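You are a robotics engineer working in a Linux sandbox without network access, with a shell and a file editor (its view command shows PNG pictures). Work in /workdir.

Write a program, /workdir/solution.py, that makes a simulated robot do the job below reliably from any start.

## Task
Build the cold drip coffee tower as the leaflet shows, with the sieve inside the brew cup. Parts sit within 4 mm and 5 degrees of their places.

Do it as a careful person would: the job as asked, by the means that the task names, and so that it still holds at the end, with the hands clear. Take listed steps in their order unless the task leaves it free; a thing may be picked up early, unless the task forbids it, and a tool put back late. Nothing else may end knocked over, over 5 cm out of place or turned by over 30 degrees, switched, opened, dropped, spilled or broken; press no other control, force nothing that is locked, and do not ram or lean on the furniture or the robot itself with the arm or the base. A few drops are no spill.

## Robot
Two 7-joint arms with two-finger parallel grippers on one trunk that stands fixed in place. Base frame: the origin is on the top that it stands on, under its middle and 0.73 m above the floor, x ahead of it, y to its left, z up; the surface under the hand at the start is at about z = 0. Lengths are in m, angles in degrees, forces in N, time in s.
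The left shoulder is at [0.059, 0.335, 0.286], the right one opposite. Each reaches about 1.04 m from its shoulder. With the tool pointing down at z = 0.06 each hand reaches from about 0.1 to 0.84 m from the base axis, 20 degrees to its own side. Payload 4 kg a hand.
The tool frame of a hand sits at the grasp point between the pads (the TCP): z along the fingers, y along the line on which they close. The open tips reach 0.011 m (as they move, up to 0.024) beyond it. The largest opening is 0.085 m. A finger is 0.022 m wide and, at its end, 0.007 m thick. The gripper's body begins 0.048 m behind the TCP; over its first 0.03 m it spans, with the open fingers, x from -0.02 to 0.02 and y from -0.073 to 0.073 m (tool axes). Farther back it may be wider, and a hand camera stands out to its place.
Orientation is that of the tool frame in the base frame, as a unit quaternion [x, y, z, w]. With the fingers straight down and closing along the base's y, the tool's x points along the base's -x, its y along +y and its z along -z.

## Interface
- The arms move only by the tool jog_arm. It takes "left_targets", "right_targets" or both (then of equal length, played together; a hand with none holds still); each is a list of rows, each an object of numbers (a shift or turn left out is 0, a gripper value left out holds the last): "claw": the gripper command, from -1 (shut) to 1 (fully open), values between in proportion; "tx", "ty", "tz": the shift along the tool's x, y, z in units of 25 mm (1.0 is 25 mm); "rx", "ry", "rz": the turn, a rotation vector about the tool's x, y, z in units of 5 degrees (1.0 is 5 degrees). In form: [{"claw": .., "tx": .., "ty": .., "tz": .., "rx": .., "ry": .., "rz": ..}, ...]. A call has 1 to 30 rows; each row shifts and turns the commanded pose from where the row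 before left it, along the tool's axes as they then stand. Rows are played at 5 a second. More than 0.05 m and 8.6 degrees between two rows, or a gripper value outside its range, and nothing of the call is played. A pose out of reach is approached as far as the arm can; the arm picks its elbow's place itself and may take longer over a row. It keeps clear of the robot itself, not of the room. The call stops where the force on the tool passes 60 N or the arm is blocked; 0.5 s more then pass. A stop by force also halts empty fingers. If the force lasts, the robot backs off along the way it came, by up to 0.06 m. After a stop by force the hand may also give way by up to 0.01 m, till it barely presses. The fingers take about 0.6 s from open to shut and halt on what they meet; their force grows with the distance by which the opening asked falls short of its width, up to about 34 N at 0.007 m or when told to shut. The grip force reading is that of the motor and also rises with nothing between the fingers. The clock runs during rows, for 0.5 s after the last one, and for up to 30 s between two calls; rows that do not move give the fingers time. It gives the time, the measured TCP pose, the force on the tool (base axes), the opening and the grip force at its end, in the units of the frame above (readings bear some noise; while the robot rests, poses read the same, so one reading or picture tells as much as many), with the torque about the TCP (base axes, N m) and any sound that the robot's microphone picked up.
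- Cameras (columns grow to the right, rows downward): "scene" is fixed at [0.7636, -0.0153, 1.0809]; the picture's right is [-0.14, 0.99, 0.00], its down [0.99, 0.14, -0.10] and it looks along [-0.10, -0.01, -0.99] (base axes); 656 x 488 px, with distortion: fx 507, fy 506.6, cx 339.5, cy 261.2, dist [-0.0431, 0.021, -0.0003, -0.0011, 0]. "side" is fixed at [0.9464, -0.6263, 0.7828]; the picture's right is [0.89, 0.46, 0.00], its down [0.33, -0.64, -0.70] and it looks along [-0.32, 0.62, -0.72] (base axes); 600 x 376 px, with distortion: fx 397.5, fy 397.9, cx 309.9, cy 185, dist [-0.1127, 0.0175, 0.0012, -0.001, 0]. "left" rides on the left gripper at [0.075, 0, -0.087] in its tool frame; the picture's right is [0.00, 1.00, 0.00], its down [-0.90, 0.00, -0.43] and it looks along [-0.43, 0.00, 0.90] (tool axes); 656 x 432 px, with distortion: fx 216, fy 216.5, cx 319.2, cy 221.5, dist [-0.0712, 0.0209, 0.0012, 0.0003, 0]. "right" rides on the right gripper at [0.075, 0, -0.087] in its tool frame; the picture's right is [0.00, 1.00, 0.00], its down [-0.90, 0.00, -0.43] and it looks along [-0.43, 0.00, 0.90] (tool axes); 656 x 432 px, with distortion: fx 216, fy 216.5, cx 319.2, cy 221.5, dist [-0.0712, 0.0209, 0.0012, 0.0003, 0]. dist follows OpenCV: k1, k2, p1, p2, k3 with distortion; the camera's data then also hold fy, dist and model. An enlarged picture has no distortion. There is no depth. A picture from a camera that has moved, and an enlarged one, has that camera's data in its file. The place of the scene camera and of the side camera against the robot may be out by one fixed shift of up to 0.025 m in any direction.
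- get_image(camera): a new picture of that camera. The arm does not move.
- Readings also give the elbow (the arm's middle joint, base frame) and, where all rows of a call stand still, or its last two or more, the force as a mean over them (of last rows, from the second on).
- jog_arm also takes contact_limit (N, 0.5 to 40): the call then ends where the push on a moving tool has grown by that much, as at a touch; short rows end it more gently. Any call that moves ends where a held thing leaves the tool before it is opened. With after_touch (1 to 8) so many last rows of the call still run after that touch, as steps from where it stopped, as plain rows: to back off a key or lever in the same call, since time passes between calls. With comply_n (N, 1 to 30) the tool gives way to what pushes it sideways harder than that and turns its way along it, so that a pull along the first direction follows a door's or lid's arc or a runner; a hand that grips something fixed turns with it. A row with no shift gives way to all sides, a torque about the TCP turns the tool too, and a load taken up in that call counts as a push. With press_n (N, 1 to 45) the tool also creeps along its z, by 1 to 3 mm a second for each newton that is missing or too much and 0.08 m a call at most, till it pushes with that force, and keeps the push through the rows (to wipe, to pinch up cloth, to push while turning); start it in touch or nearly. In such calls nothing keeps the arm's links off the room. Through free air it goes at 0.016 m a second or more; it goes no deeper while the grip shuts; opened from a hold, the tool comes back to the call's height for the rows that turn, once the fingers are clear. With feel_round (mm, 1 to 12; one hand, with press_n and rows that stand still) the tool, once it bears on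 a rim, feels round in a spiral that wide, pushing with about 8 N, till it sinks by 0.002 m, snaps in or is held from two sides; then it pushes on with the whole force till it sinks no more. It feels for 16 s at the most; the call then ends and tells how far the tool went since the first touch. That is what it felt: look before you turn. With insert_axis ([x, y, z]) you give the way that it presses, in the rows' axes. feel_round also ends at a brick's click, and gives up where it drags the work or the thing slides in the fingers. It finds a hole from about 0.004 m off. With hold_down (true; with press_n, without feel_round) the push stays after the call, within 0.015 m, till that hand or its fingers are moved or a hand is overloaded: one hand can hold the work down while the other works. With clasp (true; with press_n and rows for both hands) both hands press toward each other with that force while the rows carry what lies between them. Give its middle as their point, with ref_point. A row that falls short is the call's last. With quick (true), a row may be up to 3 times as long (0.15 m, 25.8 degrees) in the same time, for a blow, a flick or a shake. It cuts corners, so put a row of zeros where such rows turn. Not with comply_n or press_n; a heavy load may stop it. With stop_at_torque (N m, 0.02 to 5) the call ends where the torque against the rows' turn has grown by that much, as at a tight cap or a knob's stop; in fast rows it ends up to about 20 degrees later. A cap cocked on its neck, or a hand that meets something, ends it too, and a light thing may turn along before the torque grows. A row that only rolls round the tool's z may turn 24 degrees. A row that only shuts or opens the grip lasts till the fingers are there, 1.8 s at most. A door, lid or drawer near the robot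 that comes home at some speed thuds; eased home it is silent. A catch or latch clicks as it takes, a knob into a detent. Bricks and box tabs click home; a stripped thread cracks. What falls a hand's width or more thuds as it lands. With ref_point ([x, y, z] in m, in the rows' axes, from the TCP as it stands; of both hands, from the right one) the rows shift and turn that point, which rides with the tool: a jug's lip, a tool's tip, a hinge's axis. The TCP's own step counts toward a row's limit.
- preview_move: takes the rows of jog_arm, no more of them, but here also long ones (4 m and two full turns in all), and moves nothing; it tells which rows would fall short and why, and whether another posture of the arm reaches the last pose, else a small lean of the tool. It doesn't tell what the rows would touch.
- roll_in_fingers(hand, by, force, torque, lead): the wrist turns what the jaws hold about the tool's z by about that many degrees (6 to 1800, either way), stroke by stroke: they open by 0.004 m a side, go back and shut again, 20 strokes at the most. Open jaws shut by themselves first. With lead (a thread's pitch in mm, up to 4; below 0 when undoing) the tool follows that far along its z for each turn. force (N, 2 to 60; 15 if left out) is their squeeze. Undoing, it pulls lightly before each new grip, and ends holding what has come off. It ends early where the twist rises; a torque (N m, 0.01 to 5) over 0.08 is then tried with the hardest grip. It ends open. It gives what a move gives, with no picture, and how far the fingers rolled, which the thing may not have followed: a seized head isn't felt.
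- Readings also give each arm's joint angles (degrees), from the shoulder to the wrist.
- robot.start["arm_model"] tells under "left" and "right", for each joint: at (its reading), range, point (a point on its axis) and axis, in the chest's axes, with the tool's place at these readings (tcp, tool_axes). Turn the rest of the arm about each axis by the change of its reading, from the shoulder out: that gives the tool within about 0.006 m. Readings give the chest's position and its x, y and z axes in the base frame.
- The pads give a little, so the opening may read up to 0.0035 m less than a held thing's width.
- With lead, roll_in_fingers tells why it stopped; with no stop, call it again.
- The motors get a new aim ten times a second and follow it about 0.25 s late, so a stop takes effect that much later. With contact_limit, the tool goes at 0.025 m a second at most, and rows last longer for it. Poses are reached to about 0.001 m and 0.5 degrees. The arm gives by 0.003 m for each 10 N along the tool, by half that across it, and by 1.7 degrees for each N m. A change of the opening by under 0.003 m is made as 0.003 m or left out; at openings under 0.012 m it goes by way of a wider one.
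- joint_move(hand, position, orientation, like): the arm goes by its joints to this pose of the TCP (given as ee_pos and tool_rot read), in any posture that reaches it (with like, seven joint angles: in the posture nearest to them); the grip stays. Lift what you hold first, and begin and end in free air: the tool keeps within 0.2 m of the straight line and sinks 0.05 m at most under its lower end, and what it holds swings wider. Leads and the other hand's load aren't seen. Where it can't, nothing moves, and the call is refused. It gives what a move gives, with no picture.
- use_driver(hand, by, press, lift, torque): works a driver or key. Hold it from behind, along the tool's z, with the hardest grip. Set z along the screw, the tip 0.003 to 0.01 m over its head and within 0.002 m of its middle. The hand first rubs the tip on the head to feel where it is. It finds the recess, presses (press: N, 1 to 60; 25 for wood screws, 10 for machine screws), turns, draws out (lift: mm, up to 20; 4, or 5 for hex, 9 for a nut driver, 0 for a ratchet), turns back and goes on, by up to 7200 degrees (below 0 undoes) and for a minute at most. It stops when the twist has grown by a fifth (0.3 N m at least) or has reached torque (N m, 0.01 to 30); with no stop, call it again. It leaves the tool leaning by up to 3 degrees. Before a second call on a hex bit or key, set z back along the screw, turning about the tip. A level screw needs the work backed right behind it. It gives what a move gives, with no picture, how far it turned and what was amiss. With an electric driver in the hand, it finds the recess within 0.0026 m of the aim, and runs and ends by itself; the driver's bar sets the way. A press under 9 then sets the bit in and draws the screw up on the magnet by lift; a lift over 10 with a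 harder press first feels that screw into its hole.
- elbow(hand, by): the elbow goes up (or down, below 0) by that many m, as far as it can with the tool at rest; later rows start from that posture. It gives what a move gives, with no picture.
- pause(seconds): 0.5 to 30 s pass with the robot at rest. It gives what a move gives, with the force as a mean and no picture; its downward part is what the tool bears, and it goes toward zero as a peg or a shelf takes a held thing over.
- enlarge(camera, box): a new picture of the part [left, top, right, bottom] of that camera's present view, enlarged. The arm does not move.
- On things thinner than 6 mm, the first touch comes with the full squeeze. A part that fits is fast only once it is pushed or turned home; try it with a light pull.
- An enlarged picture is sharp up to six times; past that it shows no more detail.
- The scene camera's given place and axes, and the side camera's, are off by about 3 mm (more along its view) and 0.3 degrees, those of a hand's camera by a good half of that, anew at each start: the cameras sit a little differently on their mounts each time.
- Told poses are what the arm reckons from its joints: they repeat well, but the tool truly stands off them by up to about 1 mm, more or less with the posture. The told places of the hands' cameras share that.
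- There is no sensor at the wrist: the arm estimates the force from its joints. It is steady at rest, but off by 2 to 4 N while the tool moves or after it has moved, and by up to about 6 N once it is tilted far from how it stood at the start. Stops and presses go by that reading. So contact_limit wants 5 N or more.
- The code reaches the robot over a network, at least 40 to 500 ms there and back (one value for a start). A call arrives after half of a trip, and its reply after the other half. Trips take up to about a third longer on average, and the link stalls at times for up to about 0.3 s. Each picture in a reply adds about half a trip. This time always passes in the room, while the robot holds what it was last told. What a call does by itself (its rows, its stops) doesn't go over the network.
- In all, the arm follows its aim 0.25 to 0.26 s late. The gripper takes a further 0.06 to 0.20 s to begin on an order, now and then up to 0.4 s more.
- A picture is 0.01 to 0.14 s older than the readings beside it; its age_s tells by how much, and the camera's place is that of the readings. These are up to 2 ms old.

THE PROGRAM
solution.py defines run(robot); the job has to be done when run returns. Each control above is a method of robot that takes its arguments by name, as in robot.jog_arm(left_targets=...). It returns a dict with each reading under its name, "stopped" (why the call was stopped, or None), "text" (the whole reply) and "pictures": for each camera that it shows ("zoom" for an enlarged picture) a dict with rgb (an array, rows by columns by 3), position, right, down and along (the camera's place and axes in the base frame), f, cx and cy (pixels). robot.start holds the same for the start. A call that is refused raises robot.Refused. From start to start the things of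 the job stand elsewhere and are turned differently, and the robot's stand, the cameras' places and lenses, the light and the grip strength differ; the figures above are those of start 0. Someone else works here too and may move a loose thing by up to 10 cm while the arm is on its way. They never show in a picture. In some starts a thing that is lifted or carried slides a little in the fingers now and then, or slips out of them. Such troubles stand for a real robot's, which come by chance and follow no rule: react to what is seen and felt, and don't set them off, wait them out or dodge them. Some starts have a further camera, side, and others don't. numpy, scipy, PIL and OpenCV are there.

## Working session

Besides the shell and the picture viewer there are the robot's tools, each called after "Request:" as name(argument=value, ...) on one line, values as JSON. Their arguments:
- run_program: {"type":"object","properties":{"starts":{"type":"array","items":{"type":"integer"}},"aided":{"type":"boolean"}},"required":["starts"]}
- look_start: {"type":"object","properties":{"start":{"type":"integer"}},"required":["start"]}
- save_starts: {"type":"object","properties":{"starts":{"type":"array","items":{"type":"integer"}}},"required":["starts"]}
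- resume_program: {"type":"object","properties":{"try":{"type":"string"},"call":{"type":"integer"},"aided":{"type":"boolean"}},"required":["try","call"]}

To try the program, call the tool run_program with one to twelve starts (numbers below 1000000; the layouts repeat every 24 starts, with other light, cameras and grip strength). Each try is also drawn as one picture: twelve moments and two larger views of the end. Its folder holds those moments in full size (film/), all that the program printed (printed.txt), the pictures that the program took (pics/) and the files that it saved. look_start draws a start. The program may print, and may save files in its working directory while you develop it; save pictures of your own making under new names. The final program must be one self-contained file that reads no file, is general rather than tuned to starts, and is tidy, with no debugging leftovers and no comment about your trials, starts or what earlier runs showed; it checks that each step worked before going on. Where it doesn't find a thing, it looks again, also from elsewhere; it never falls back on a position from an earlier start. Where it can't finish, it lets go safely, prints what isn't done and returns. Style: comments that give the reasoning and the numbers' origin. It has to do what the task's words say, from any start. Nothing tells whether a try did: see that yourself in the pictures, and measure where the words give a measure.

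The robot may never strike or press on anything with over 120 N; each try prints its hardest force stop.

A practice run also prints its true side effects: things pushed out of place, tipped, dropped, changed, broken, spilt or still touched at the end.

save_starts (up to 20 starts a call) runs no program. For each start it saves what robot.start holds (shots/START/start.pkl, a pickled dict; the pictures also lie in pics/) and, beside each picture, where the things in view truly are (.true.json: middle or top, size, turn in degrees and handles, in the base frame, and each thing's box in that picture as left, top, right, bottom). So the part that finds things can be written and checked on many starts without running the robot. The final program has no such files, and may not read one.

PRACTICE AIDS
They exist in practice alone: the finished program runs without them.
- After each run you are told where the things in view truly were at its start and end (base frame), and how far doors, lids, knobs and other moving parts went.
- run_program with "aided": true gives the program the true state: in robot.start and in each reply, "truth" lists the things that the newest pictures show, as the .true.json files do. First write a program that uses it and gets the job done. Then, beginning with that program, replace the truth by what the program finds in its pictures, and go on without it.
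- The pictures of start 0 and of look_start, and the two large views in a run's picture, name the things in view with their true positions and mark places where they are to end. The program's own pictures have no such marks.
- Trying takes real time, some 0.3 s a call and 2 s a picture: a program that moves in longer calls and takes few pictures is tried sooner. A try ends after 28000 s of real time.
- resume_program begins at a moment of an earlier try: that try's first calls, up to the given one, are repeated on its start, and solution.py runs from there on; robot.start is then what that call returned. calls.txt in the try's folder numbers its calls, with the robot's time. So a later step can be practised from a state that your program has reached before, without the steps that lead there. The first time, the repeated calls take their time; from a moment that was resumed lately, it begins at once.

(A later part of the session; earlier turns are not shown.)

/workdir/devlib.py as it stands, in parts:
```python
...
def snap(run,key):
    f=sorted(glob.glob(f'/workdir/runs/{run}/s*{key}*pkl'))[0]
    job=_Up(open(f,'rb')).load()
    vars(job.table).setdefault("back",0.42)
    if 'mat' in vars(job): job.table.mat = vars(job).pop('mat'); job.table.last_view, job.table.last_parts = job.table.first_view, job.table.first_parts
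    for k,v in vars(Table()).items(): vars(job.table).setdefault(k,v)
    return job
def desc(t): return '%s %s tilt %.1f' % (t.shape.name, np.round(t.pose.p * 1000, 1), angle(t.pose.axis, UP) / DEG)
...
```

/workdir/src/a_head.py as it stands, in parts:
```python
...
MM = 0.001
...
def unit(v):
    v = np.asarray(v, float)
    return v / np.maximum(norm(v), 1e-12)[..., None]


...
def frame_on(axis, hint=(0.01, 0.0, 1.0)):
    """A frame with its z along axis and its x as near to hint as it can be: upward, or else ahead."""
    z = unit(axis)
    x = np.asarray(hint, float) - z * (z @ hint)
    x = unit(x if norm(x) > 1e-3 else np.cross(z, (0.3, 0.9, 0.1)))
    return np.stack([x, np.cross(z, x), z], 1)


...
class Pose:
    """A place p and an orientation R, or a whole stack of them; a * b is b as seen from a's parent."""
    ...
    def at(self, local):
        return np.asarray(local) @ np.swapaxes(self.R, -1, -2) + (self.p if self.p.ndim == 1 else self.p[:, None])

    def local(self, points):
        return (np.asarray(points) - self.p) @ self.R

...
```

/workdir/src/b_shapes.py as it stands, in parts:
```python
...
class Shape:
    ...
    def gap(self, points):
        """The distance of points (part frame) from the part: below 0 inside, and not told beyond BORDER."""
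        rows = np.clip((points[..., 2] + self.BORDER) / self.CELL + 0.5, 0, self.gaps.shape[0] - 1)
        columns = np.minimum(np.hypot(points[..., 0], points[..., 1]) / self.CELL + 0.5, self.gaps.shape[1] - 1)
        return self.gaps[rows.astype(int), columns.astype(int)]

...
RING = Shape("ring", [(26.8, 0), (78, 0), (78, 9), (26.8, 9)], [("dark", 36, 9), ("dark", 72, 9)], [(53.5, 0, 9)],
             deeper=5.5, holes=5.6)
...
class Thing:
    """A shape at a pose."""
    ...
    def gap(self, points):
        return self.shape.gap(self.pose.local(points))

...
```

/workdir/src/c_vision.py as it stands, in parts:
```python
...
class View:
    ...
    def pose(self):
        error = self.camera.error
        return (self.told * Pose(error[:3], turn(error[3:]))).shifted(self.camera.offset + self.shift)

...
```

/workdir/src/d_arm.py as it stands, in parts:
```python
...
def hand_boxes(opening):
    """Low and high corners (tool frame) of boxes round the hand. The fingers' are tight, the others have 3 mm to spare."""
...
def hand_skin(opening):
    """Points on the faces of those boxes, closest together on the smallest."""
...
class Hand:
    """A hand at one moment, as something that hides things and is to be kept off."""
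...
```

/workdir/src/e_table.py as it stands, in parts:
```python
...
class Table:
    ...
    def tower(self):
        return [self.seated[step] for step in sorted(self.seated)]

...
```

```bash
cd /workdir && cat src/e_table.py; cat devlib.py; cat dev/hook.py
```

```text
# ---------------------------------------------------------------- what is where

KIT = [RING] * 2 + [RESERVOIR, CARAFE, CUP, DISH, LID, SIEVE] + [LONG_POST] * 3 + [SHORT_POST] * 3 + [ROD]
TILE = 120 * MM  # a part looks much the same anywhere within a square this wide
STRAY = 0.1  # how far beyond the mat a missing part is sought
SURE, LIKELY = 0.45, 0.3  # likeness at which a part counts as found anywhere, and where it is expected
SEATED = 0.35  # and in the tower, where a part scores 0.43 or more, and its empty place up to 0.28


def likeness(views, thing, others, own=False):
    colours = [Template(view, [thing], others, MM, True).shares(np.zeros((1, 6)))[1][0] for view in views]
    return agreement(views, [thing], others, own) * np.mean(colours)


def best_view(views, point):
    return min(views, key=lambda view: np.max(np.abs(view.project(point) / view.size - 0.5)))


class Table:
    """The tower as far as it is built, the loose parts, and what they are laid out on."""

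    def __init__(self):
        self.seated = {}  # for each step that is done, its part; 0 is the base
        self.loose, self.fixtures = [], []
        self.mirages = []  # finds that a closer look has not borne out
        self.lost = {}  # for a shape, where a part of it was last seen
        self.last_view, self.last_parts = None, []  # the scene when all parts were last accounted for
        self.changes = None  # which of its pixels may now show a lost part
        self.stand = None
        self.mat = None  # low and high corner
        self.level = MAT
        self.back = 0.0  # the x behind which the leaflet may stand
        self.foot = None  # the middle of the base itself, which the play of the upper storeys does not move

    @property
    def tower(self):
        return [self.seated[step] for step in sorted(self.seated)]

    @property
    def deck(self):
        """The middle of the tower's highest floor, where a part that slips out over the tower may come to lie."""
        floor = [part for part in self.tower if part.shape.holes][-1]
        return floor.pose.at(UP * floor.shape.faces[1])

    def on_deck(self, point):
        return bool(self.seated) and norm((point - self.deck)[:2]) < RING.radius and point[2] > self.deck[2] - 10 * MM

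    def level_under(self, point):
        return self.deck[2] if self.on_deck(point) else self.level

    def begin(self, base):
        self.seated, self.foot = {0: base}, base.middle
        # The leaflet's board stands behind the mat, 0.13 m or more from the base's middle.
        self.back, self.level = base.pose.p[0] - 0.13, base.pose.p[2]

    def things(self, *without):
        return [thing for thing in self.tower + self.loose + self.fixtures if thing not in without]

    def missing(self):
        shapes = list(KIT)
        for thing in self.tower[1:] + self.loose:
            shapes.remove(thing.shape)
        return shapes

    def seat(self, step, thing):
        self.loose.remove(thing)
        self.seated[step] = thing

    def lose(self, thing):
        self.seated = {step: part for step, part in self.seated.items() if part is not thing}
        self.loose = [part for part in self.loose if part is not thing]
        self.lost[thing.shape] = thing.middle

    def places(self, margin):
        """The middles of the tiles that cover the mat and a margin round it."""
        low, high = self.mat
        counts = np.ceil(((high - low)[:2] + 2 * margin) / TILE).astype(int)
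        lines = [(a + b) / 2 + TILE * (np.arange(count) - (count - 1) / 2) for a, b, count in zip(low, high, counts)]
        return [np.array([x, y, self.level]) for x in lines[0] for y in lines[1]]

    def remember(self, view):
        self.last_view, self.last_parts = view, [Thing(part.shape, part.pose) for part in self.loose]

    def changes_in(self, view):
        """A lost part can only be where the scene looks different than it last did, or where it was itself."""
        if self.last_view is None:
            return None
        # In the blurred root of the brightness the grain stays under 0.02, and the glass of the carafe makes 0.04.
        exposure = np.median(self.last_view.tone / view.tone, (0, 1))
        difference = np.abs(cv2.GaussianBlur(view.tone * exposure - self.last_view.tone, (0, 0), 0.8)).max(2)
        changes = (difference > 0.03).astype(np.uint8)
        for part in self.last_parts:
            if part.shape in self.missing() and not any(map(part.matches, self.tower + self.loose)):
                cv2.fillConvexPoly(changes, cv2.convexHull(view.project(part.skin).astype(np.int32)), 1)
        return changes

    def credit(self, thing, shifts=np.zeros((1, 3))):
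        """How far a find at each of the shifts is to be believed, from 0 to 1: wood's edges look much like parts."""
        # A part is moved by 0.1 m at most, and one that falls seldom rolls much farther.
        away = norm((thing.middle + shifts - self.lost.get(thing.shape, thing.middle + shifts))[:, :2])
        credit = np.interp(away, (0.15, 0.3), (1, 0.7))
        if self.changes is not None:
            skin = thing.skin
            pixels = self.last_view.project(shifts[:, None] + skin[::len(skin) // 24]).round().astype(int)
            column, row = np.moveaxis(np.clip(pixels, 0, self.last_view.size - 1), -1, 0)
            credit *= np.interp(self.changes[row, column].mean(1), (0.2, 0.7), (0.3, 1))
        return credit

    def move_tower(self, found, slid):
        """Takes over the poses found for the tower's parts. Unless it has slid, they only tell how its top stands."""
        for thing, there in zip(self.tower, found):
            thing.pose = there.pose
        if slid:
            self.foot = self.tower[0].middle

    def off_leaflet(self, points):
        """The distance from the leaflet's board, which leans back and is 0.27 m high."""
        return np.maximum((points[..., 0] - self.back + 0.5 * points[..., 2]) * 0.9, points[..., 2] - 0.28)

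    def clearance(self, clouds, without=(), hand=None):
        """The least distance of each cloud of points from the things, the leaflet and another hand."""
        points = clouds.reshape(-1, 3)
        gaps = np.minimum(self.off_leaflet(points), Shape.BORDER)
        if hand:
            gaps = np.minimum(gaps, hand.gap(points))
        low, high = points.min(0), points.max(0)
        for thing in self.things(*without):
            first, last = thing.box(Shape.BORDER)
            if np.all(first < high) and np.all(last > low):
                near = np.flatnonzero((points[:, 2] < last[2]) & (points[:, 1] > first[1]) & (points[:, 1] < last[1]))
                gaps[near] = np.minimum(gaps[near], thing.gap(points[near]))
        return gaps.reshape(clouds.shape[:-1]).min(-1)

    def awkwardness(self, points):
        """How far the points lie from where the hand has room: off the tower and the leaflet, within reach, on the mat."""
        cramped = np.maximum(0.2 - norm((points - self.foot)[..., :2]), 0)
        astray = norm((points - np.clip(points, *self.mat))[..., :2])
        return 2 * cramped + np.maximum(np.abs(points[..., 0] - self.foot[0]) - 0.07, 0) + 10 * astray

    def has_room(self, thing, *without):
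        """Whether the thing can be there, given what is known; a fit may be some millimetres out."""
        skin, bottom = thing.skin, thing.skin[:, 2].min()
        if self.on_deck(thing.middle):
            borne = min(part.gap(skin).min() for part in self.tower) < 5 * MM
        else:
            borne = -8 * MM < bottom - self.level < 25 * MM  # by the mat, a fixture or the base's rim
        # A part may stand in a fixture or on the deck, and the leaflet is full of pictures of the parts.
        others = [other for other in self.things(*without) if thing.shape is STAND or other not in self.fixtures]
        skin = skin[skin[:, 2] > bottom + 5 * MM * self.on_deck(thing.middle) - MM]
        return borne and self.off_leaflet(thing.middle) > 0 and all(
            np.mean(other.gap(skin) < 1 * MM) < 0.15 and other.gap(thing.middle) > -3 * MM
            and norm(other.middle - thing.middle) > 15 * MM for other in others)

    def confirm(self, views, things):
        """Follows the things where they have shifted a little. Returns those that should be in sight and are not."""
        absent = []
        for thing in things:
            view, others = best_view(views, thing.middle), self.things(thing)
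            if view.shows(thing.skin, others).mean() < 0.4 or view.frames(thing.skin).mean() < 0.9:
                continue
            found, _ = locate([view], thing, others, spans((7, 7, 0)), spans((2, 2, 1), (1, 1, 0)), True, 1)
            if likeness([view], found, others) < LIKELY:
                absent.append(thing)
            elif thing.upright:
                thing.pose = thing.pose.shifted((found.middle - thing.middle) * (1, 1, 0))
        return absent

    def measure(self, views, thing):
        """The thing as it fits close views from two sides."""
        shape, others = thing.shape, self.things(thing)
        if thing.upright:
            return locate(views, thing, others, leeway(thing, (12, 12, 10), 0, 4), leeway(thing, (2, 2, 2), 1, 2))[0]
        # From above, a tilt is seen only roughly, so the search starts wide, led by the colours, and closes in.
        for shift, lean in ((20, 35), (10, 15), (4, 6)):
            coarse, fine = leeway(thing, (shift, shift, shift), lean, 6), leeway(thing, (2, 2, 2), 4, 2)
            thing = right_way_round(views, locate(views, thing, others, coarse, fine, shift > 4)[0], others)
        # It most likely rests flat. A round part also fits well upside down and afloat, so such a fit counts for nothing.
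        value = agreement(views, [thing], others) * (thing.pose.axis[2] > -0.95)
        middle, level = thing.middle, self.level_under(thing.middle)
        for axis in (-UP, shape.lying(thing.pose.axis), UP):
            flat = Thing(shape, shape.resting(middle, axis, level))
            fit = locate(views, flat, others, spans((5, 5, 0), (0, 0, 4)), spans((2, 2, 0), (0, 0, 2)))
            if fit[1] > value - 0.05:
                thing, value = fit
        return thing

    def guesses(self, shape, views, places, tilt):
        """The best rough matches of the shape, tilted so far in any direction, in the tiles round the places."""
        blur, half = 3 * MM, TILE / 2
        if not tilt:  # seen end on, a post shows little but its small top, and its side changes fast from place to place
            blur, half = np.clip(shape.radius / 8, 1.3 * MM, 2.5 * MM), TILE / 4
            places = [place + half * np.sign(corner) for place in places for corner in around(4, 45 * DEG)]
        shifts = lattice(spans((half / MM, half / MM, 0)), blur, 0)
        sway = np.sin(tilt) * max(shape.height / 2, shape.radius)
        axes = around(1 + int(sway * np.pi / blur / 1.4)) * np.sin(tilt) + UP * np.cos(tilt)
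        found = []
        for place in places:
            view = best_view(views, place)
            spots = place + shifts[:, :3] + UP * shape.radius
            colours = view.layers(2.0)[[DIRECTIONS + COLOURS.index(colour) for colour, _, _ in shape.paint]].max(0)
            pixels = np.clip((view.project(spots) / 2).astype(int) + 1, 0, np.array(colours.shape[::-1]) - 1)
            if tilt and np.sum(in_sight(spots[colours[pixels[:, 1], pixels[:, 0]] > 0.5], view.pose.p, self.things())) < 5:
                continue
            for axis in axes:
                thing = Thing(shape, shape.resting(place, axis, place[2]))
                credit = self.credit(thing, shifts[:, :3])
                near, credit = shifts[credit > LIKELY], credit[credit > LIKELY]
                if len(near) == 0:
                    continue
                scores = Template(view, [thing], (), blur, True).scores(near) * credit
                for _ in range(3):
                    best = np.argmax(scores)
                    found.append((scores[best], Thing(shape, thing.pose.shifted(near[best, :3])), view))
                    scores[norm(near - near[best]) < 7 * blur] = 0
        return sorted(found, key=lambda guess: -guess[0])

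    def fit(self, view, thing, tilt):
        """Fits a rough match closely. One picture hardly tells height or tilt, so what lies flat is kept level."""
        others, shape, level = self.tower + self.loose, thing.shape, self.level_under(thing.middle)
        if tilt == shape.lies:
            coarse, fine = spans((4, 4, 0), (0, 0, 12)), spans((2, 2, 0), (0, 0, 4))
        elif tilt % 180:
            coarse, fine = leeway(thing, (4, 4, 0), 12), leeway(thing, (2, 2, 10), 4, 1)
        else:
            coarse, fine = spans((4, 4, 0)), leeway(thing, (2, 2, 10 if shape.holes else 2), 0, 1)
        thing, _ = locate([view], thing, others, coarse, fine, True, 1)
        if tilt % 180 and (turned := right_way_round([view], thing, others)) is not thing:
            thing, _ = locate([view], turned, others, coarse, fine, True, 1)
        if shape.holes:
            thing, = spun([view], [thing], others)
            thing = thing.twisted(refine([view], [thing], others, fine), thing.middle)
        sunk = max(shape.resting(thing.middle, thing.pose.axis, level).p[2] - thing.pose.p[2], 0)
        sight = view.pose.p - thing.middle
        return Thing(shape, thing.pose.shifted(sight * sunk / sight[2]))

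    def find(self, shape, views, places, fallen=False):
        """The matches of the shape that are not parts known already, each with its likeness, the best first."""
        tilts = {0: 1.0}  # and how far each is believed; the steep ones are for a part that leans on something
        if fallen:
            tilts.update({25: 0.8} if shape.holes else {**dict.fromkeys((25, 54, 78, 102, 180), 0.8), shape.lies: 1.0})
        found = []
        for tilt, belief in tilts.items():
            tried = []
            for _, thing, view in self.guesses(shape, views, places, tilt * DEG):
                if any(map(thing.matches, tried)) or not self.has_room(thing):
                    continue
                tried.append(thing)
                thing = self.fit(view, thing, tilt)
                value = likeness([view], thing, self.tower + self.loose) * self.credit(thing)[0] * belief
                if self.has_room(thing):
                    found.append((thing, value * 0.7 ** sum(map(thing.matches, self.mirages))))
                if len(tried) == (6 if tilt else 12):
                    break
        return sorted(found, key=lambda match: -match[1])

    def find_standing(self, shape, views, least=SURE):
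        """The best match of the shape upright on the mat, if it is good enough."""
        return next((thing for thing, value in self.find(shape, views, self.places(0)) if value > least), None)

    def gather(self, views):
        """Finds the parts as they are laid out. What each stands in or on stays there when the part is taken."""
        def under(shapes):
            return [Thing(shapes[thing.shape], Pose(thing.pose.p).raised_to(self.level))
< truncated lines 264-327 >
... true_things(truth):
    out=[]
    for t in truth:
        s=TRUE.get(t['name'])
        if s and t['tilt']<3: out.append(Thing(s,Pose((*t['centre'][:2],t['foot_top_z'][0]),turn(UP*np.pi))))
    return out
class Cam: pass
def th(t): return Thing(SHAPES[t[0]],Pose(t[1],t[2]))
def vw(d,cams=None):
    c=(cams or {}).get(d['name']) or Cam(); c.name=d['name']; c.error=d['error']; c.offset=d['offset']; c.mat=d['mat']
    hands=[]
    for p,R,lo,hi in d['hands']:
        h=Hand(Pose(p,R),0.05); h.low,h.high=lo,hi; hands.append(h)
    p=dict(d['pic']); p['rgb']=cv2.imdecode(p['rgb'],cv2.IMREAD_UNCHANGED)
    v=View(p,c,hands); v.shift=d['shift']; return v
def load(path):
    d=pickle.load(open(glob.glob(path+'*')[0],'rb'))
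    if 'views' in d: d['views']=[vw(v) for v in d['views']]
    for k in ('thing','found'):
        if k in d: d[k]=th(d[k])
    for k in ('others','before','tower','fixtures','loose','things','all'):
        if k in d: d[k]=[th(t) for t in d[k]]
    return d
def zoom(run,n,cam):
    p=json.load(open(f'/workdir/runs/{run}/pics/{n:03d}_zoom.json')); p={k:np.array(v) if isinstance(v,list) else v for k,v in p.items()}
    p['rgb']=np.array(Image.open(f'/workdir/runs/{run}/pics/{n:03d}_zoom.png').convert('RGB')); return View(p,cam)
def blank(name='left'):
    c=Cam(); c.name=name; c.error=np.zeros(6); c.offset=np.zeros(3); c.mat=np.array([.62,.66,.59]); return c
import io
class _Up(pickle.Unpickler):
    def find_class(self,m,n): return Trouble if n=='Refused' else super().find_class(m,n)
    def persistent_load(self, i):
        if i[0] == 'robot': return None
        if i[0] == 'refused': return Trouble
        if i[0] == 'zip': return np.frombuffer(__import__('zlib').decompress(i[1]),np.uint8).reshape(i[2])/np.float32(255)
        if i[0] == 'image': return np.zeros(i[1], np.uint8)
        if i[0] == 'class': return globals()[i[1]]
        return next(s for s in globals().values() if isinstance(s, Shape) and s.name == i[1])
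def snap(run,key):
    f=sorted(glob.glob(f'/workdir/runs/{run}/s*{key}*pkl'))[0]
    job=_Up(open(f,'rb')).load()
    vars(job.table).setdefault("back",0.42)
    if 'mat' in vars(job): job.table.mat = vars(job).pop('mat'); job.table.last_view, job.table.last_parts = job.table.first_view, job.table.first_parts
    for k,v in vars(Table()).items(): vars(job.table).setdefault(k,v)
    return job
def desc(t): return '%s %s tilt %.1f' % (t.shape.name, np.round(t.pose.p * 1000, 1), angle(t.pose.axis, UP) / DEG)
class ShotRobot:
    """enlarge() from the saved whole picture (blurrier than the real one)"""
    def __init__(s,n):
        s.start=pickle.load(open(f'/workdir/shots/{n}/start.pkl','rb')); s.truth=json.load(open(f'/workdir/shots/{n}/pics/000_scene.true.json'))['things']; s.Refused=Trouble
    def enlarge(s,camera,box):
        p=dict(s.start['pictures'][camera]); h,w=p['rgb'].shape[:2]; up=min(w/(box[2]-box[0]),h/(box[3]-box[1]))
        K=np.array([[p['f'],0,p['cx']],[0,p.get('fy',p['f']),p['cy']],[0,0,1]])
        N=np.array([[p['f']*up,0,(p['cx']+.5-(box[0]+box[2])/2)*up+w/2-.5],[0,p['f']*up,(p['cy']+.5-(box[1]+box[3])/2)*up+h/2-.5],[0,0,1]])
        m=cv2.initUndistortRectifyMap(K,np.array(p.get('dist',[0]*5),float),None,N,(w,h),cv2.CV_32FC1)
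        p.update(rgb=cv2.remap(np.asarray(p['rgb']),*m,cv2.INTER_CUBIC),f=N[0,0],cx=N[0,2],cy=N[1,2]); return dict(pictures=dict(zoom=p))


# ================= development hook (never in the final program)
import pickle as _pk, time as _tm, traceback as _tb, os as _os
_LOG = open('log.txt', 'w'); _S = dict(n=0, job=None, t0=_tm.time())
np.set_printoptions(precision=2, suppress=True, linewidth=200)
def log(*a):
    j = _S['job']; print('%6.1f' % (j.arms[0].readings['time_s'] if j else 0), *a, file=_LOG, flush=True)
def _th(t):
    return (t.shape.name, np.array(t.pose.p), np.array(t.pose.R))
def _vw(v):
    return dict(pic=dict(rgb=cv2.imencode('.png', (v.rgb * 255 + 0.5).astype(np.uint8))[1], position=np.array(v.told.p), right=np.array(v.told.R[:, 0]), down=np.array(v.told.R[:, 1]),
                         along=np.array(v.told.R[:, 2]), f=v.f, cx=v.centre[0], cy=v.centre[1]), name=v.camera.name, error=v.camera.error.copy(), offset=np.array(v.camera.offset), mat=v.camera.mat,
                shift=np.array(v.shift), hands=[(np.array(h.pose.p), np.array(h.pose.R), h.low, h.high) for h in v.hands])
def _dump(tag, **kw):
    _S['n'] += 1; name = 'd%03d_%s.pkl' % (_S['n'], tag.replace(' ', '_'))
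    _pk.dump(kw, open(name, 'wb')); return name
def _desc(t):
    return '%s %s tilt %.1f' % (t.shape.name, np.round(t.pose.p * 1000, 1), angle(t.pose.axis, UP) / DEG)
def _wrap(owner, name, after=None, before=None):
    old = owner[name] if isinstance(owner, dict) else getattr(owner, name)
    def new(*a, **k):
        t = _tm.process_time(); b = before(*a, **k) if before else None
        r = old(*a, **k)
        if after: after(r, b, _tm.process_time() - t, *a, **k)
        return r
    if isinstance(owner, dict): owner[name] = new
    else: setattr(owner, name, new)
def _loc(r, b, dt, views, thing, others, coarse, fine, coloured=False, count=3, trust=0):
    if coloured: return
    n = _dump('loc_' + thing.shape.name, views=[_vw(v) for v in views], thing=_th(thing), found=_th(r[0]), others=[_th(o) for o in others], coarse=coarse, fine=fine)
    log('  locate', n[:4], _desc(r[0]), 'moved', (r[0].middle - thing.middle) * 1000, '%.1fdeg' % (norm(turn_between(thing.pose.R, r[0].pose.R)) / DEG), 'agr', np.array([agreement([v], [r[0]], others) for v in views]), 'shifts', *[v.shift * 1000 for v in views], '%.1fs' % dt)
_wrap(globals(), 'locate', _loc)
def _find(r, b, dt, self, shape, views, places, fallen=False):
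    if not fallen: return
    n = _dump('find_' + shape.name, views=[_vw(v) for v in views], places=places, tower=[_th(t) for t in self.tower], fixtures=[_th(t) for t in self.fixtures], loose=[_th(t) for t in self.loose], level=self.level, truth=_S['truth'], changes=self.changes)
    log('FIND', n[:4], shape.name, '%.1fs' % dt, views[0].camera.name, 'changes', self.changes is not None and int(self.changes.sum()))
    for t, v in r[:5]: log('     ', _desc(t), '%.2f' % v, 'credit', self.credit(t))
_wrap(Table, 'find', _find)
_wrap(Table, 'gather', lambda r, b, dt, self, views: (log('gather %.1fs' % dt, 'missing', [s.name for s in self.missing()], 'stand', self.stand and _desc(self.stand)), [log('   ', _desc(t), '%.2f' % likeness([best_view(views, t.middle)], t, self.things(t))) for t in self.loose]))
_wrap(Job, 'verify', lambda r, b, dt, self, t: log('  VERIFY', r, _desc(t)))
_wrap(Job, 'inspect', lambda r, b, dt, self, arm, t, h: log('  inspected', _desc(t), '%.2f' % r))
_wrap(Planner, 'shoving', lambda r, b, dt, self, t: log('SHOVE', _desc(t), t.pose.axis, r and (r[0].name, r[1].at(UP * fingertip(0)) * 1000, (r[2].p - r[1].p) * 1000, r[1].axis), '%.1fs' % dt))
_wrap(Job, 'set_aside', lambda r, b, dt, self, t, *a, **k: log('ASIDE', r, b, '->', _desc(t), list(k), '%.1fs' % dt), lambda self, t, *a, **k: _desc(t))
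def _confirm(r, b, dt, self, views, things):
    n = _dump('confirm', views=[_vw(v) for v in views], things=[_th(t) for t in things], all=[_th(t) for t in self.things()]) if r else '-'
    log('  confirm', n[:4], [(t.shape.name, round(float(likeness([best_view(views, t.middle)], t, self.things(t))), 2)) for t in things], 'ABSENT' * bool(r), [t.shape.name for t in r])
_wrap(Table, 'confirm', _confirm)
_wrap(globals(), 'calibrate', lambda r, b, dt, views, *a: log('calibrate', views[0].camera.name, _desc(r), views[0].camera.error[:3] * 1000, views[0].camera.error[3:] / DEG, np.array([agreement([v], [r], ()) for v in views]), *[v.shift * 1000 for v in views]))
_wrap(Planner, 'choose', lambda r, b, dt, *a: log('CHOOSE', r and (r[0].name, _desc(r[1]), 'tilt %.0f' % (angle(r[2].pose.axis, -UP) / DEG), r[2].pose.p * 1000, 'slack', r[2].slack, 'cost %.2f' % r[2].cost), '%.1fs' % dt))
def _move(r, b, dt, self, goal, *a, **k):
    e = norm(self.pose.p - goal.p) * 1000
    j = np.array(self.readings[self.name + '_joint angles'])
    if _S.get('verbose') or e > 2 or np.any(np.abs(j) > (168, 120, 168, 142, 168, 114, 170)):
        log('    move', self.name, goal.p, 'err %.1f mm %.2f deg' % (e, norm(turn_between(self.pose.R, goal.R)) / DEG), 'j', j.round().astype(int), 'pred', np.round(np.array(self.posture(self.pose)[1:]) / DEG).astype(int), 'strain %.2f' % self.strain(self.pose))
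_wrap(Arm, 'move', _move)
_wrap(Arm, 'feel', lambda r, b, dt, self, *a: log('  feel', self.name, 'left %.1f' % (r * 1000), 'F', np.array(self.readings[self.name + '_ft_force']), 'j', np.round(self.readings[self.name + '_joint angles']).astype(int), self.readings['stopped'] or ''))
_wrap(Arm, 'grip', lambda r, b, dt, self, w: log('  grip', self.name, '%.1f -> %.1f' % (w * 1000, self.opening * 1000), self.readings[self.name + '_gripper_force']))
def _jog(r, b, dt, self, *a, **k):
    t = self.readings['text'].split('time_s')[0].strip()
    snd = [l for l in self.readings['text'].split('\n') if 'sound' in l.lower() or 'heard' in l.lower()]
    if len(t) > 2 or snd: log('    TEXT', t[:200], snd)
_wrap(Arm, 'jog', _jog)
_wrap(Planner, 'route', lambda r, b, dt, self, arm, goal: (dt > 3 or _S.get('verbose')) and log('    route', arm.name, len(r), '%.1fs' % dt))
_wrap(Job, 'insert', lambda r, b, dt, self, arm, place, d: log('  insert', r, 'miss %.1f' % (self.miss(arm.load, place, place.drop) * 1000)))
_wrap(Job, 'next_step', lambda r, b, dt, self: log('PLACED', _desc(self.table.tower[-1]), 'off', (self.table.tower[-1].middle - self.table.foot)[:2] * 1000, 'cpu %.0f real %.0f' % (dt, _tm.time() - _S['t0'])))
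_old_trouble = Trouble.__init__
def _tr(self, msg): _old_trouble(self, msg); log('TROUBLE', msg)
Trouble.__init__ = _tr
def dev(job, robot):
    job.build(); job.finish()
# ---- snapshots for resume_program
import io as _io, base64 as _b64, zlib as _zl
class _Pk(_pk.Pickler):
    def persistent_id(self, o):
        if o is _S.get('robot'): return ('robot',)
        if o is _S['robot'].Refused: return ('refused',)
        if isinstance(o, np.ndarray) and o.dtype == np.float32 and o.ndim == 3: return ('zip', _zl.compress((np.clip(o, 0, 1) * 255 + 0.5).astype(np.uint8).tobytes()), o.shape)
        if isinstance(o, Shape): return ('shape', o.name)
        if isinstance(o, type) and globals().get(o.__name__) is o: return ('class', o.__name__)
        if isinstance(o, np.ndarray) and o.dtype == np.uint8 and o.ndim == 3: return ('image', o.shape)
class _Up(_pk.Unpickler):
    def persistent_load(self, i):
        if i[0] == 'robot': return _S['robot']
        if i[0] == 'refused': return _S['robot'].Refused
        if i[0] == 'zip': return np.frombuffer(_zl.decompress(i[1]), np.uint8).reshape(i[2]) / np.float32(255)
        if i[0] == 'image': return np.zeros(i[1], np.uint8)
        if i[0] == 'class': return globals()[i[1]]
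        return next(s for s in globals().values() if isinstance(s, Shape) and s.name == i[1])
def _snap(tag):
    f = _io.BytesIO(); _Pk(f).dump(_S['job']); name = 's%04d_%s.pkl' % (_S['calls'], tag.replace(' ', '_'))
    open(name, 'wb').write(f.getvalue()); log('SNAP', name)
_SEEN = {}
def _truth(tr):
    _S['truth'] = tr; j = _S['job']
    for t in (tr['things'] if isinstance(tr, dict) else tr):
        if t['name'] in ('green counter mat', 'platter'): continue
        c = np.array(t.get('centre', (0, 0, 0))); old = _SEEN.setdefault(t['name'], [])
        if not any(norm(c - o) < 0.004 for o in old):
            old.append(c)
            if _S['calls'] > 12 and not any(norm(x.middle - c) < 0.004 for x in j.table.things()) and not any(a.load and norm(a.load.middle - c) < 0.004 for a in j.arms): log('      TRUTH', t['name'], c * 1000, 'tilt', t.get('tilt'))
class _Counted:
    def __init__(self, robot): self._r = robot; self.start = robot.start; self.Refused = robot.Refused
    def __getattr__(self, name):
        def call(**k):
            _S['calls'] += 1
            if _S.get('pending'): _truth(_S.pop('pending'))
            r = getattr(self._r, name)(**k)
            if r.get('truth'): _S['pending'] = r['truth']; _S['truth'] = r['truth']
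            return r
        return call
_wrap(Job, 'next_step', lambda r, b, dt, self: _snap('step%d' % (len(self.table.tower) - 1)))
_wrap(Job, 'get_ready', lambda r, b, dt, self: _snap('ready'))
_wrap(Job, 'survey', None, lambda self: self.failures and _snap('survey'))
_RESUME = None
def run(robot):
    robot = _S['robot'] = _Counted(robot); _S['truth'] = robot.start.get('truth'); _S['calls'] = 0
    if _RESUME:
        _S['calls'] = _RESUME[0]; job = _Up(_io.BytesIO(_zl.decompress(_b64.b64decode(_RESUME[1])))).load()
        fresh = Table()
        if 'tower' in vars(job.table): job.table.seated = dict(enumerate(vars(job.table).pop('tower')))
        if 'mat' in vars(job): job.table.mat = vars(job).pop('mat'); job.table.last_view, job.table.last_parts = job.table.first_view, job.table.first_parts
        for k, v in vars(fresh).items(): vars(job.table).setdefault(k, v)
    else:
        job = Job(robot)
    _S['job'] = job
    try:
        if _RESUME and 'survey' in _RESUME[2]:
            job.failures = min(job.failures, 1)
        dev(job, robot)
    except Exception:
        log(_tb.format_exc()); print(_tb.format_exc()[-1200:])
    import resource; log('END real %.0f rss %d MB' % (_tm.time() - _S['t0'], resource.getrusage(0).ru_maxrss / 1024))
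_wrap(Arm, 'unwind', lambda r, b, dt, self, g: list(b) != list(self.readings[self.name + '_joint angles']) and log('TEXT UNWIND', self.name, b, self.readings[self.name + '_joint angles'], self.pose.p, self.readings['text'][:150]), lambda self, g: list(self.readings[self.name + '_joint angles']))
_wrap(Job, 'audit', lambda r, b, dt, self: log('AUDIT ok'), lambda self: log('AUDIT begins'))
import sys as _sys
_old_likeness = likeness
def likeness(views, thing, others, own=False):
    r = _old_likeness(views, thing, others, own); who = _sys._getframe(1).f_code.co_name
    if who in ('audit', 'sight'): log('  LIKE', who, thing.shape.name, '%.2f' % r, 'agr %.2f' % agreement(views, [thing], others), 'marks', [len(v.marks([thing], others, 5)[0]) for v in views])
    return r
_wrap(Arm, 'raise_elbow', lambda r, b, dt, self: abs(b[0]) > 12 * DEG and log('    ELBOW', self.name, '%.0f -> %.0f' % (b[0] / DEG, self.swivel / DEG), 'tool moved %.1f mm %.2f deg' % (norm(self.pose.p - b[1].p) * 1000, norm(turn_between(b[1].R, self.pose.R)) / DEG), 'dt %.1f' % (self.readings['time_s'] - b[2]), self.readings['text'].split('time_s')[0].strip()[:100]), lambda self: (self.swivel, self.pose, self.readings['time_s']))
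_wrap(Planner, 'way_out', lambda r, b, dt, self, arm: len(r) > 1 and log('  WAYOUT', [np.round((s.p - arm.pose.p) * 1000) for s in r], '%.1fs' % dt))
_wrap(Job, 'dropped_in', lambda r, b, dt, self, s: r and log('TEXT DROPPED_IN', s.name, 'seated' if s not in [t.shape for t in self.table.loose] else 'or loose', len(self.table.seated)))
```

View /workdir/runs/056_start309/film/08_661s.png

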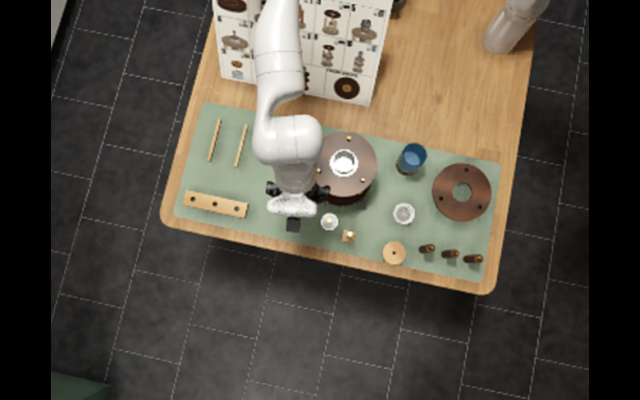

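```bash
cd /workdir && cat > t77.py <<'E'
from devlib import *
job=snap('048_start275','step6'); T=job.table
ring=[t for t in T.tower if t.shape is RING][0]; print(desc(T.tower[0]),desc(ring))
ring=Thing(RING,Pose((0.55,-0.025,ring.pose.p[2]),ring.pose.R))
ax=unit([0.14,0.02,-0.99]); R=frame_on(ax,(0.98,0.13,0.14))
for back in (0,5,10,15,20,30):
    tool=Pose(np.array([671,-30,111])*MM+ax*(50-back)*MM,R)
    skin=hand_skin(0.030)
    h=Hand(tool,0.030); q=tool.local(ring.skin)[:,None]
    inside=np.min(np.minimum(q-(h.low+2*MM),(h.high-2*MM)-q),-1).max()
    print(back,'sampled gap %.1f'%(ring.gap(tool.at(skin)).min()*1000),'true depth of ring in boxes %.1f'%(inside*1000))
print(len(skin))
for low,high in hand_boxes(0.03): print((high-low)*1000, np.clip(np.prod(high - low) ** (1 / 3) / 4, 5 * MM, 18 * MM)*1000)
E
python t77.py
```

```text
base [550.3  74.9   8. ] tilt 0.0 ring [549.9  75.  144. ] tilt 0.0
0 sampled gap 1.5 true depth of ring in boxes 11.1
5 sampled gap -4.0 true depth of ring in boxes 6.8
10 sampled gap -3.0 true depth of ring in boxes 2.3
15 sampled gap 2.0 true depth of ring in boxes -2.0
20 sampled gap 7.0 true depth of ring in boxes -6.4
30 sampled gap 12.5 true depth of ring in boxes -12.0
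1698
[22.   7.5 37.5] 5.0
[14.   6.  31.5] 5.0
[40.     33.     34.2098] 8.90255730702194
[40.     44.5    16.7098] 7.745872045241235
[22.   7.5 37.5] 5.0
[14.   6.  31.5] 5.0
[40.     33.     34.2098] 8.90255730702194
[40.     44.5    16.7098] 7.745872045241235
[ 46.     140.3529  48.    ] 16.917916261709866
[108. 100. 272.] 18.000000000000004
[67. 60. 39.] 13.480424302845616
```

```bash
cd /workdir && grep -l "choose" t*.py | xargs ls -lt | head; cat ed.py; head -30 devlib.py; cat sm.py | head -40; ls shots | head -80 | tr '\n' ' '
```

```text
-rw-r--r-- 1 agent agent  521 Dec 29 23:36 t66.py
-rw-r--r-- 1 agent agent 1353 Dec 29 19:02 t55.py
-rw-r--r-- 1 agent agent 1159 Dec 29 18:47 t52.py
-rw-r--r-- 1 agent agent 2853 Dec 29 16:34 t50.py
-rw-r--r-- 1 agent agent  866 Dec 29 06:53 t44.py
-rw-r--r-- 1 agent agent  369 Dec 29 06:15 t46.py
-rw-r--r-- 1 agent agent 1740 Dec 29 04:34 t36.py
-rw-r--r-- 1 agent agent  966 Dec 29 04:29 t40.py
-rw-r--r-- 1 agent agent  637 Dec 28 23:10 t16.py
def sub(f,a,b,n=1):
    f='/workdir/src/'+f; s=open(f).read(); assert s.count(a)>=1,(f,a); assert n==0 or s.count(a)==n,(f,a,s.count(a)); open(f,'w').write(s.replace(a,b))
def between(f,a,b,new):
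    f='/workdir/src/'+f; s=open(f).read(); assert s.count(a)==1,(f,a,s.count(a)); i=s.index(a); j=s.index(b,i); open(f,'w').write(s[:i]+new+s[j:])
import pickle,glob,json,sys,time,os
for f in sorted(glob.glob('/workdir/src/*.py')): exec(compile(open(f).read(),f,'exec'))
from PIL import Image,ImageDraw
np.set_printoptions(precision=4,suppress=True,linewidth=200)
def overlay(view,things,others=(),up=1,gamma=0.7,label='',sp=5):
    im=cv2.resize((view.rgb**gamma*255).astype(np.uint8),None,fx=up,fy=up,interpolation=cv2.INTER_CUBIC)
    if things:
        pts,tg=view.marks(things,others,sp); px=view.project(pts)
        m,_,w=view.misses(pts,tg,things[0].middle,2.5)
        for p,cc in zip(px,w):
            cv2.circle(im,tuple(np.round(((p+0.5)*up-0.5)*16).astype(int)),int(12*up**0.5),(0,0,255) if cc>0.4 else (255,0,0),-1,cv2.LINE_AA,4)
    cv2.putText(im,label,(3,14),0,0.5,(255,255,0),1)
    return im
def sheet(ims,cols,out='pics/m.png',maxw=2000):
    w=max(i.shape[1] for i in ims);h=max(i.shape[0] for i in ims)
    W=np.zeros((h*((len(ims)+cols-1)//cols),w*cols,3),np.uint8)
    for k,i in enumerate(ims): W[h*(k//cols):h*(k//cols)+i.shape[0],w*(k%cols):w*(k%cols)+i.shape[1]]=i
    W=Image.fromarray(W)
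    if W.width>maxw: W=W.resize((maxw,int(W.height*maxw/W.width)),Image.LANCZOS)
    W.save(out)
def fitcircle(views,thing,r,z,freez=True,reach=6,others=()):
    pose=thing.pose
    for rc in(reach,4,3,2,2):
        A=[];B=[]
        for v in views:
            w=around(90); P=pose.at(UP*z+r*w)
            # visibility is judged at the model's nearest corner
            c=thing.shape.outline[np.argmin(norm(thing.shape.outline-(r,z)))]
            ok=v.shows(pose.at(UP*c[1]+c[0]*w),[thing,*others])&v.frames(P)
            P=P[ok];w=w[ok]@pose.R.T
# sm.py RUN : compact summary of all starts of a run
import sys,glob,re,numpy as np
for d in sorted(glob.glob(f'/workdir/runs/{sys.argv[1]}_*'),key=lambda s:int(s.split('start')[-1])):
    try: L=open(d+'/log.txt').read().split('\n')
    except OSError: continue
    pl=[l for l in L if 'PLACED' in l]
    print('==',d.split('/')[-1],len(pl),'placed',[l for l in L if 'END' in l], 'insertFalse',sum('insert False' in l for l in L))
    last='ready'; seen=set()
    for l in L:
        if 'PLACED' in l: last=' '.join(l.split()[2:4]).split('[')[0]
        if re.search('TROUBLE|TEXT|Traceback|Error|insert False',l) and (l[7:50],last) not in seen: seen.add((l[7:50],last)); print('   ',l[:130],'| after',last)
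0 1 10 100 101 102 103 11 12 13 14 15 16 17 18 19 2 20 21 22 23 24 25 26 27 28 29 3 30 304 31 32 33 34 35 36 37 38 39 4 40 41 42 43 44 45 46 47 48 49 5 50 5000 5001 5002 5003 5004 5005 5006 5007 5008 5009 5010 5011 5012 5013 5014 5015 5016 5017 5018 51 52 53 54 55 56 57 58 59 
```

```bash
cd /workdir && cat t36.py; echo ----; cat t66.py; echo ---; ls runs/*/s*ready*.pkl | awk -F'/' '{print $2}' | awk -F'start' '{print $2%24, $0}' | sort -n -k1,1 -s | awk '{a[$1]=$2 $3} END{for(k in a) print k,a[k]}' | sort -n; sed -n 255,280p src/e_table.py
```

```text
# feasibility of taking a fallen part at random lying poses near its way
from devlib import *
import sys
rng=np.random.default_rng(1)
def trial(run,key,step,n):
    job=snap(run,key); t=job.table; shape,support,*fig=STEPS[step]; place=Place(t.seated[support],*fig)
    thing=[x for x in t.loose if x.shape is shape][0]; home=thing.middle; t.loose.remove(thing)
    for a in job.arms:
        pass
    res=[]
    while len(res)<n:
        c=home+(t.foot-home)*rng.random()+np.r_[rng.normal(0,0.045,2),0]
        a=around(1,rng.random()*7)[0]; a=unit(a+UP*(0.064 if shape is ROD else 0))
        x=Thing(shape,shape.resting(c,a,t.level))
        if t.clearance(x.skin[None])[0]<0.5*MM or np.any(x.middle[:2]<t.mat[0][:2]) or np.any(x.middle[:2]>t.mat[1][:2]): continue
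        t.loose.append(x); out=[]
        job.take=lambda ch,sp: out.append(ch) or ch[0]; job.set_down=lambda *a:None; job.goal=lambda *a:None
        t0=time.time(); ch=job.plan.choose([x],place)
        sh=None
        if not ch and not job.lay_ready(x,place): sh=job.plan.shoving(x)
        r='direct' if ch else 'two' if out else 'shove' if sh else 'NONE'; g=(ch or (out and out[0]) or None)
        res.append(r); print(shape.name,r,np.round(x.middle[:2]*1000),'az %.0f'%(np.arctan2(a[1],a[0])/DEG),'d %.0f'%(norm((x.middle-t.foot)[:2])*1000),'gap %.0f'%(t.clearance(x.skin[None],[x])[0]*1000), g and 'cost %.1f w %.0f'%(g[2].cost,g[2].width*1000),sh and (sh[0].name,np.round((sh[2].p-sh[1].p)*1000),np.round(sh[1].axis,2)),'%.0fs'%(time.time()-t0),flush=True)
        t.loose.remove(x)
    print('##',run,shape.name,{k:res.count(k) for k in set(res)},flush=True)
n=int(sys.argv[1])
for run,key,step in [a.split(',') for a in sys.argv[2:]]: trial(run,key,int(step),n)
----
from devlib import *
job=snap('048_start275','step4'); job.searches=0; T=job.table
for run,key,step in (('048_start275','step4',5),('048_start275','step6',7),('048_start275','step11',12)):
    job=snap(run,key); T=job.table; shape=STEPS[step][0]; t0=time.time()
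    c=job.plan.choose([t for t in T.loose if t.shape is shape],job.place(step))
    print(step,c[0].name,desc(c[1]),c[2].pose.p*1000,'tips',(c[2].pose.at(UP*fingertip(c[2].width))[2]*1000).round(1),c[2].slack,c[2].cost,'%.1fs'%(time.time()-t0),'deck',T.deck)
---
0 048_start264
1 055_start265
2 055_start266
3 037_start243
4 048_start268
5 055_start269
6 037_start246
7 037_start247
8 023_start80
9 037_start249
10 055_start274
11 048_start275
12 023_start36
13 029_start133
14 030_start134
15 055_start279
16 052_start304
17 048_start281
18 054_start306
19 055_start283
20 054_start308
21 032_start141
22 032_start142
23 037_start263

    def find_standing(self, shape, views, least=SURE):
        """The best match of the shape upright on the mat, if it is good enough."""
        return next((thing for thing, value in self.find(shape, views, self.places(0)) if value > least), None)

    def gather(self, views):
        """Finds the parts as they are laid out. What each stands in or on stays there when the part is taken."""
        def under(shapes):
            return [Thing(shapes[thing.shape], Pose(thing.pose.p).raised_to(self.level))
                    for thing in self.loose if thing.shape in shapes and thing.upright]

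        for shape in self.missing():
            self.loose += filter(None, [self.find_standing(shape, views)])
        for ring in (thing for thing in self.loose if thing.shape is RING):  # a view from above hardly tells its height
            ring.pose = ring.pose.raised_to(self.level + BARS.height + MM)
        self.fixtures = under({LONG_POST: RACK, SHORT_POST: PEG, ROD: BLOCK, RING: BARS})
        # The stand shows only where the reservoir is off it.
        self.stand = self.find_standing(STAND, views)
        self.fixtures += [self.stand] if self.stand else under({RESERVOIR: STAND})
```

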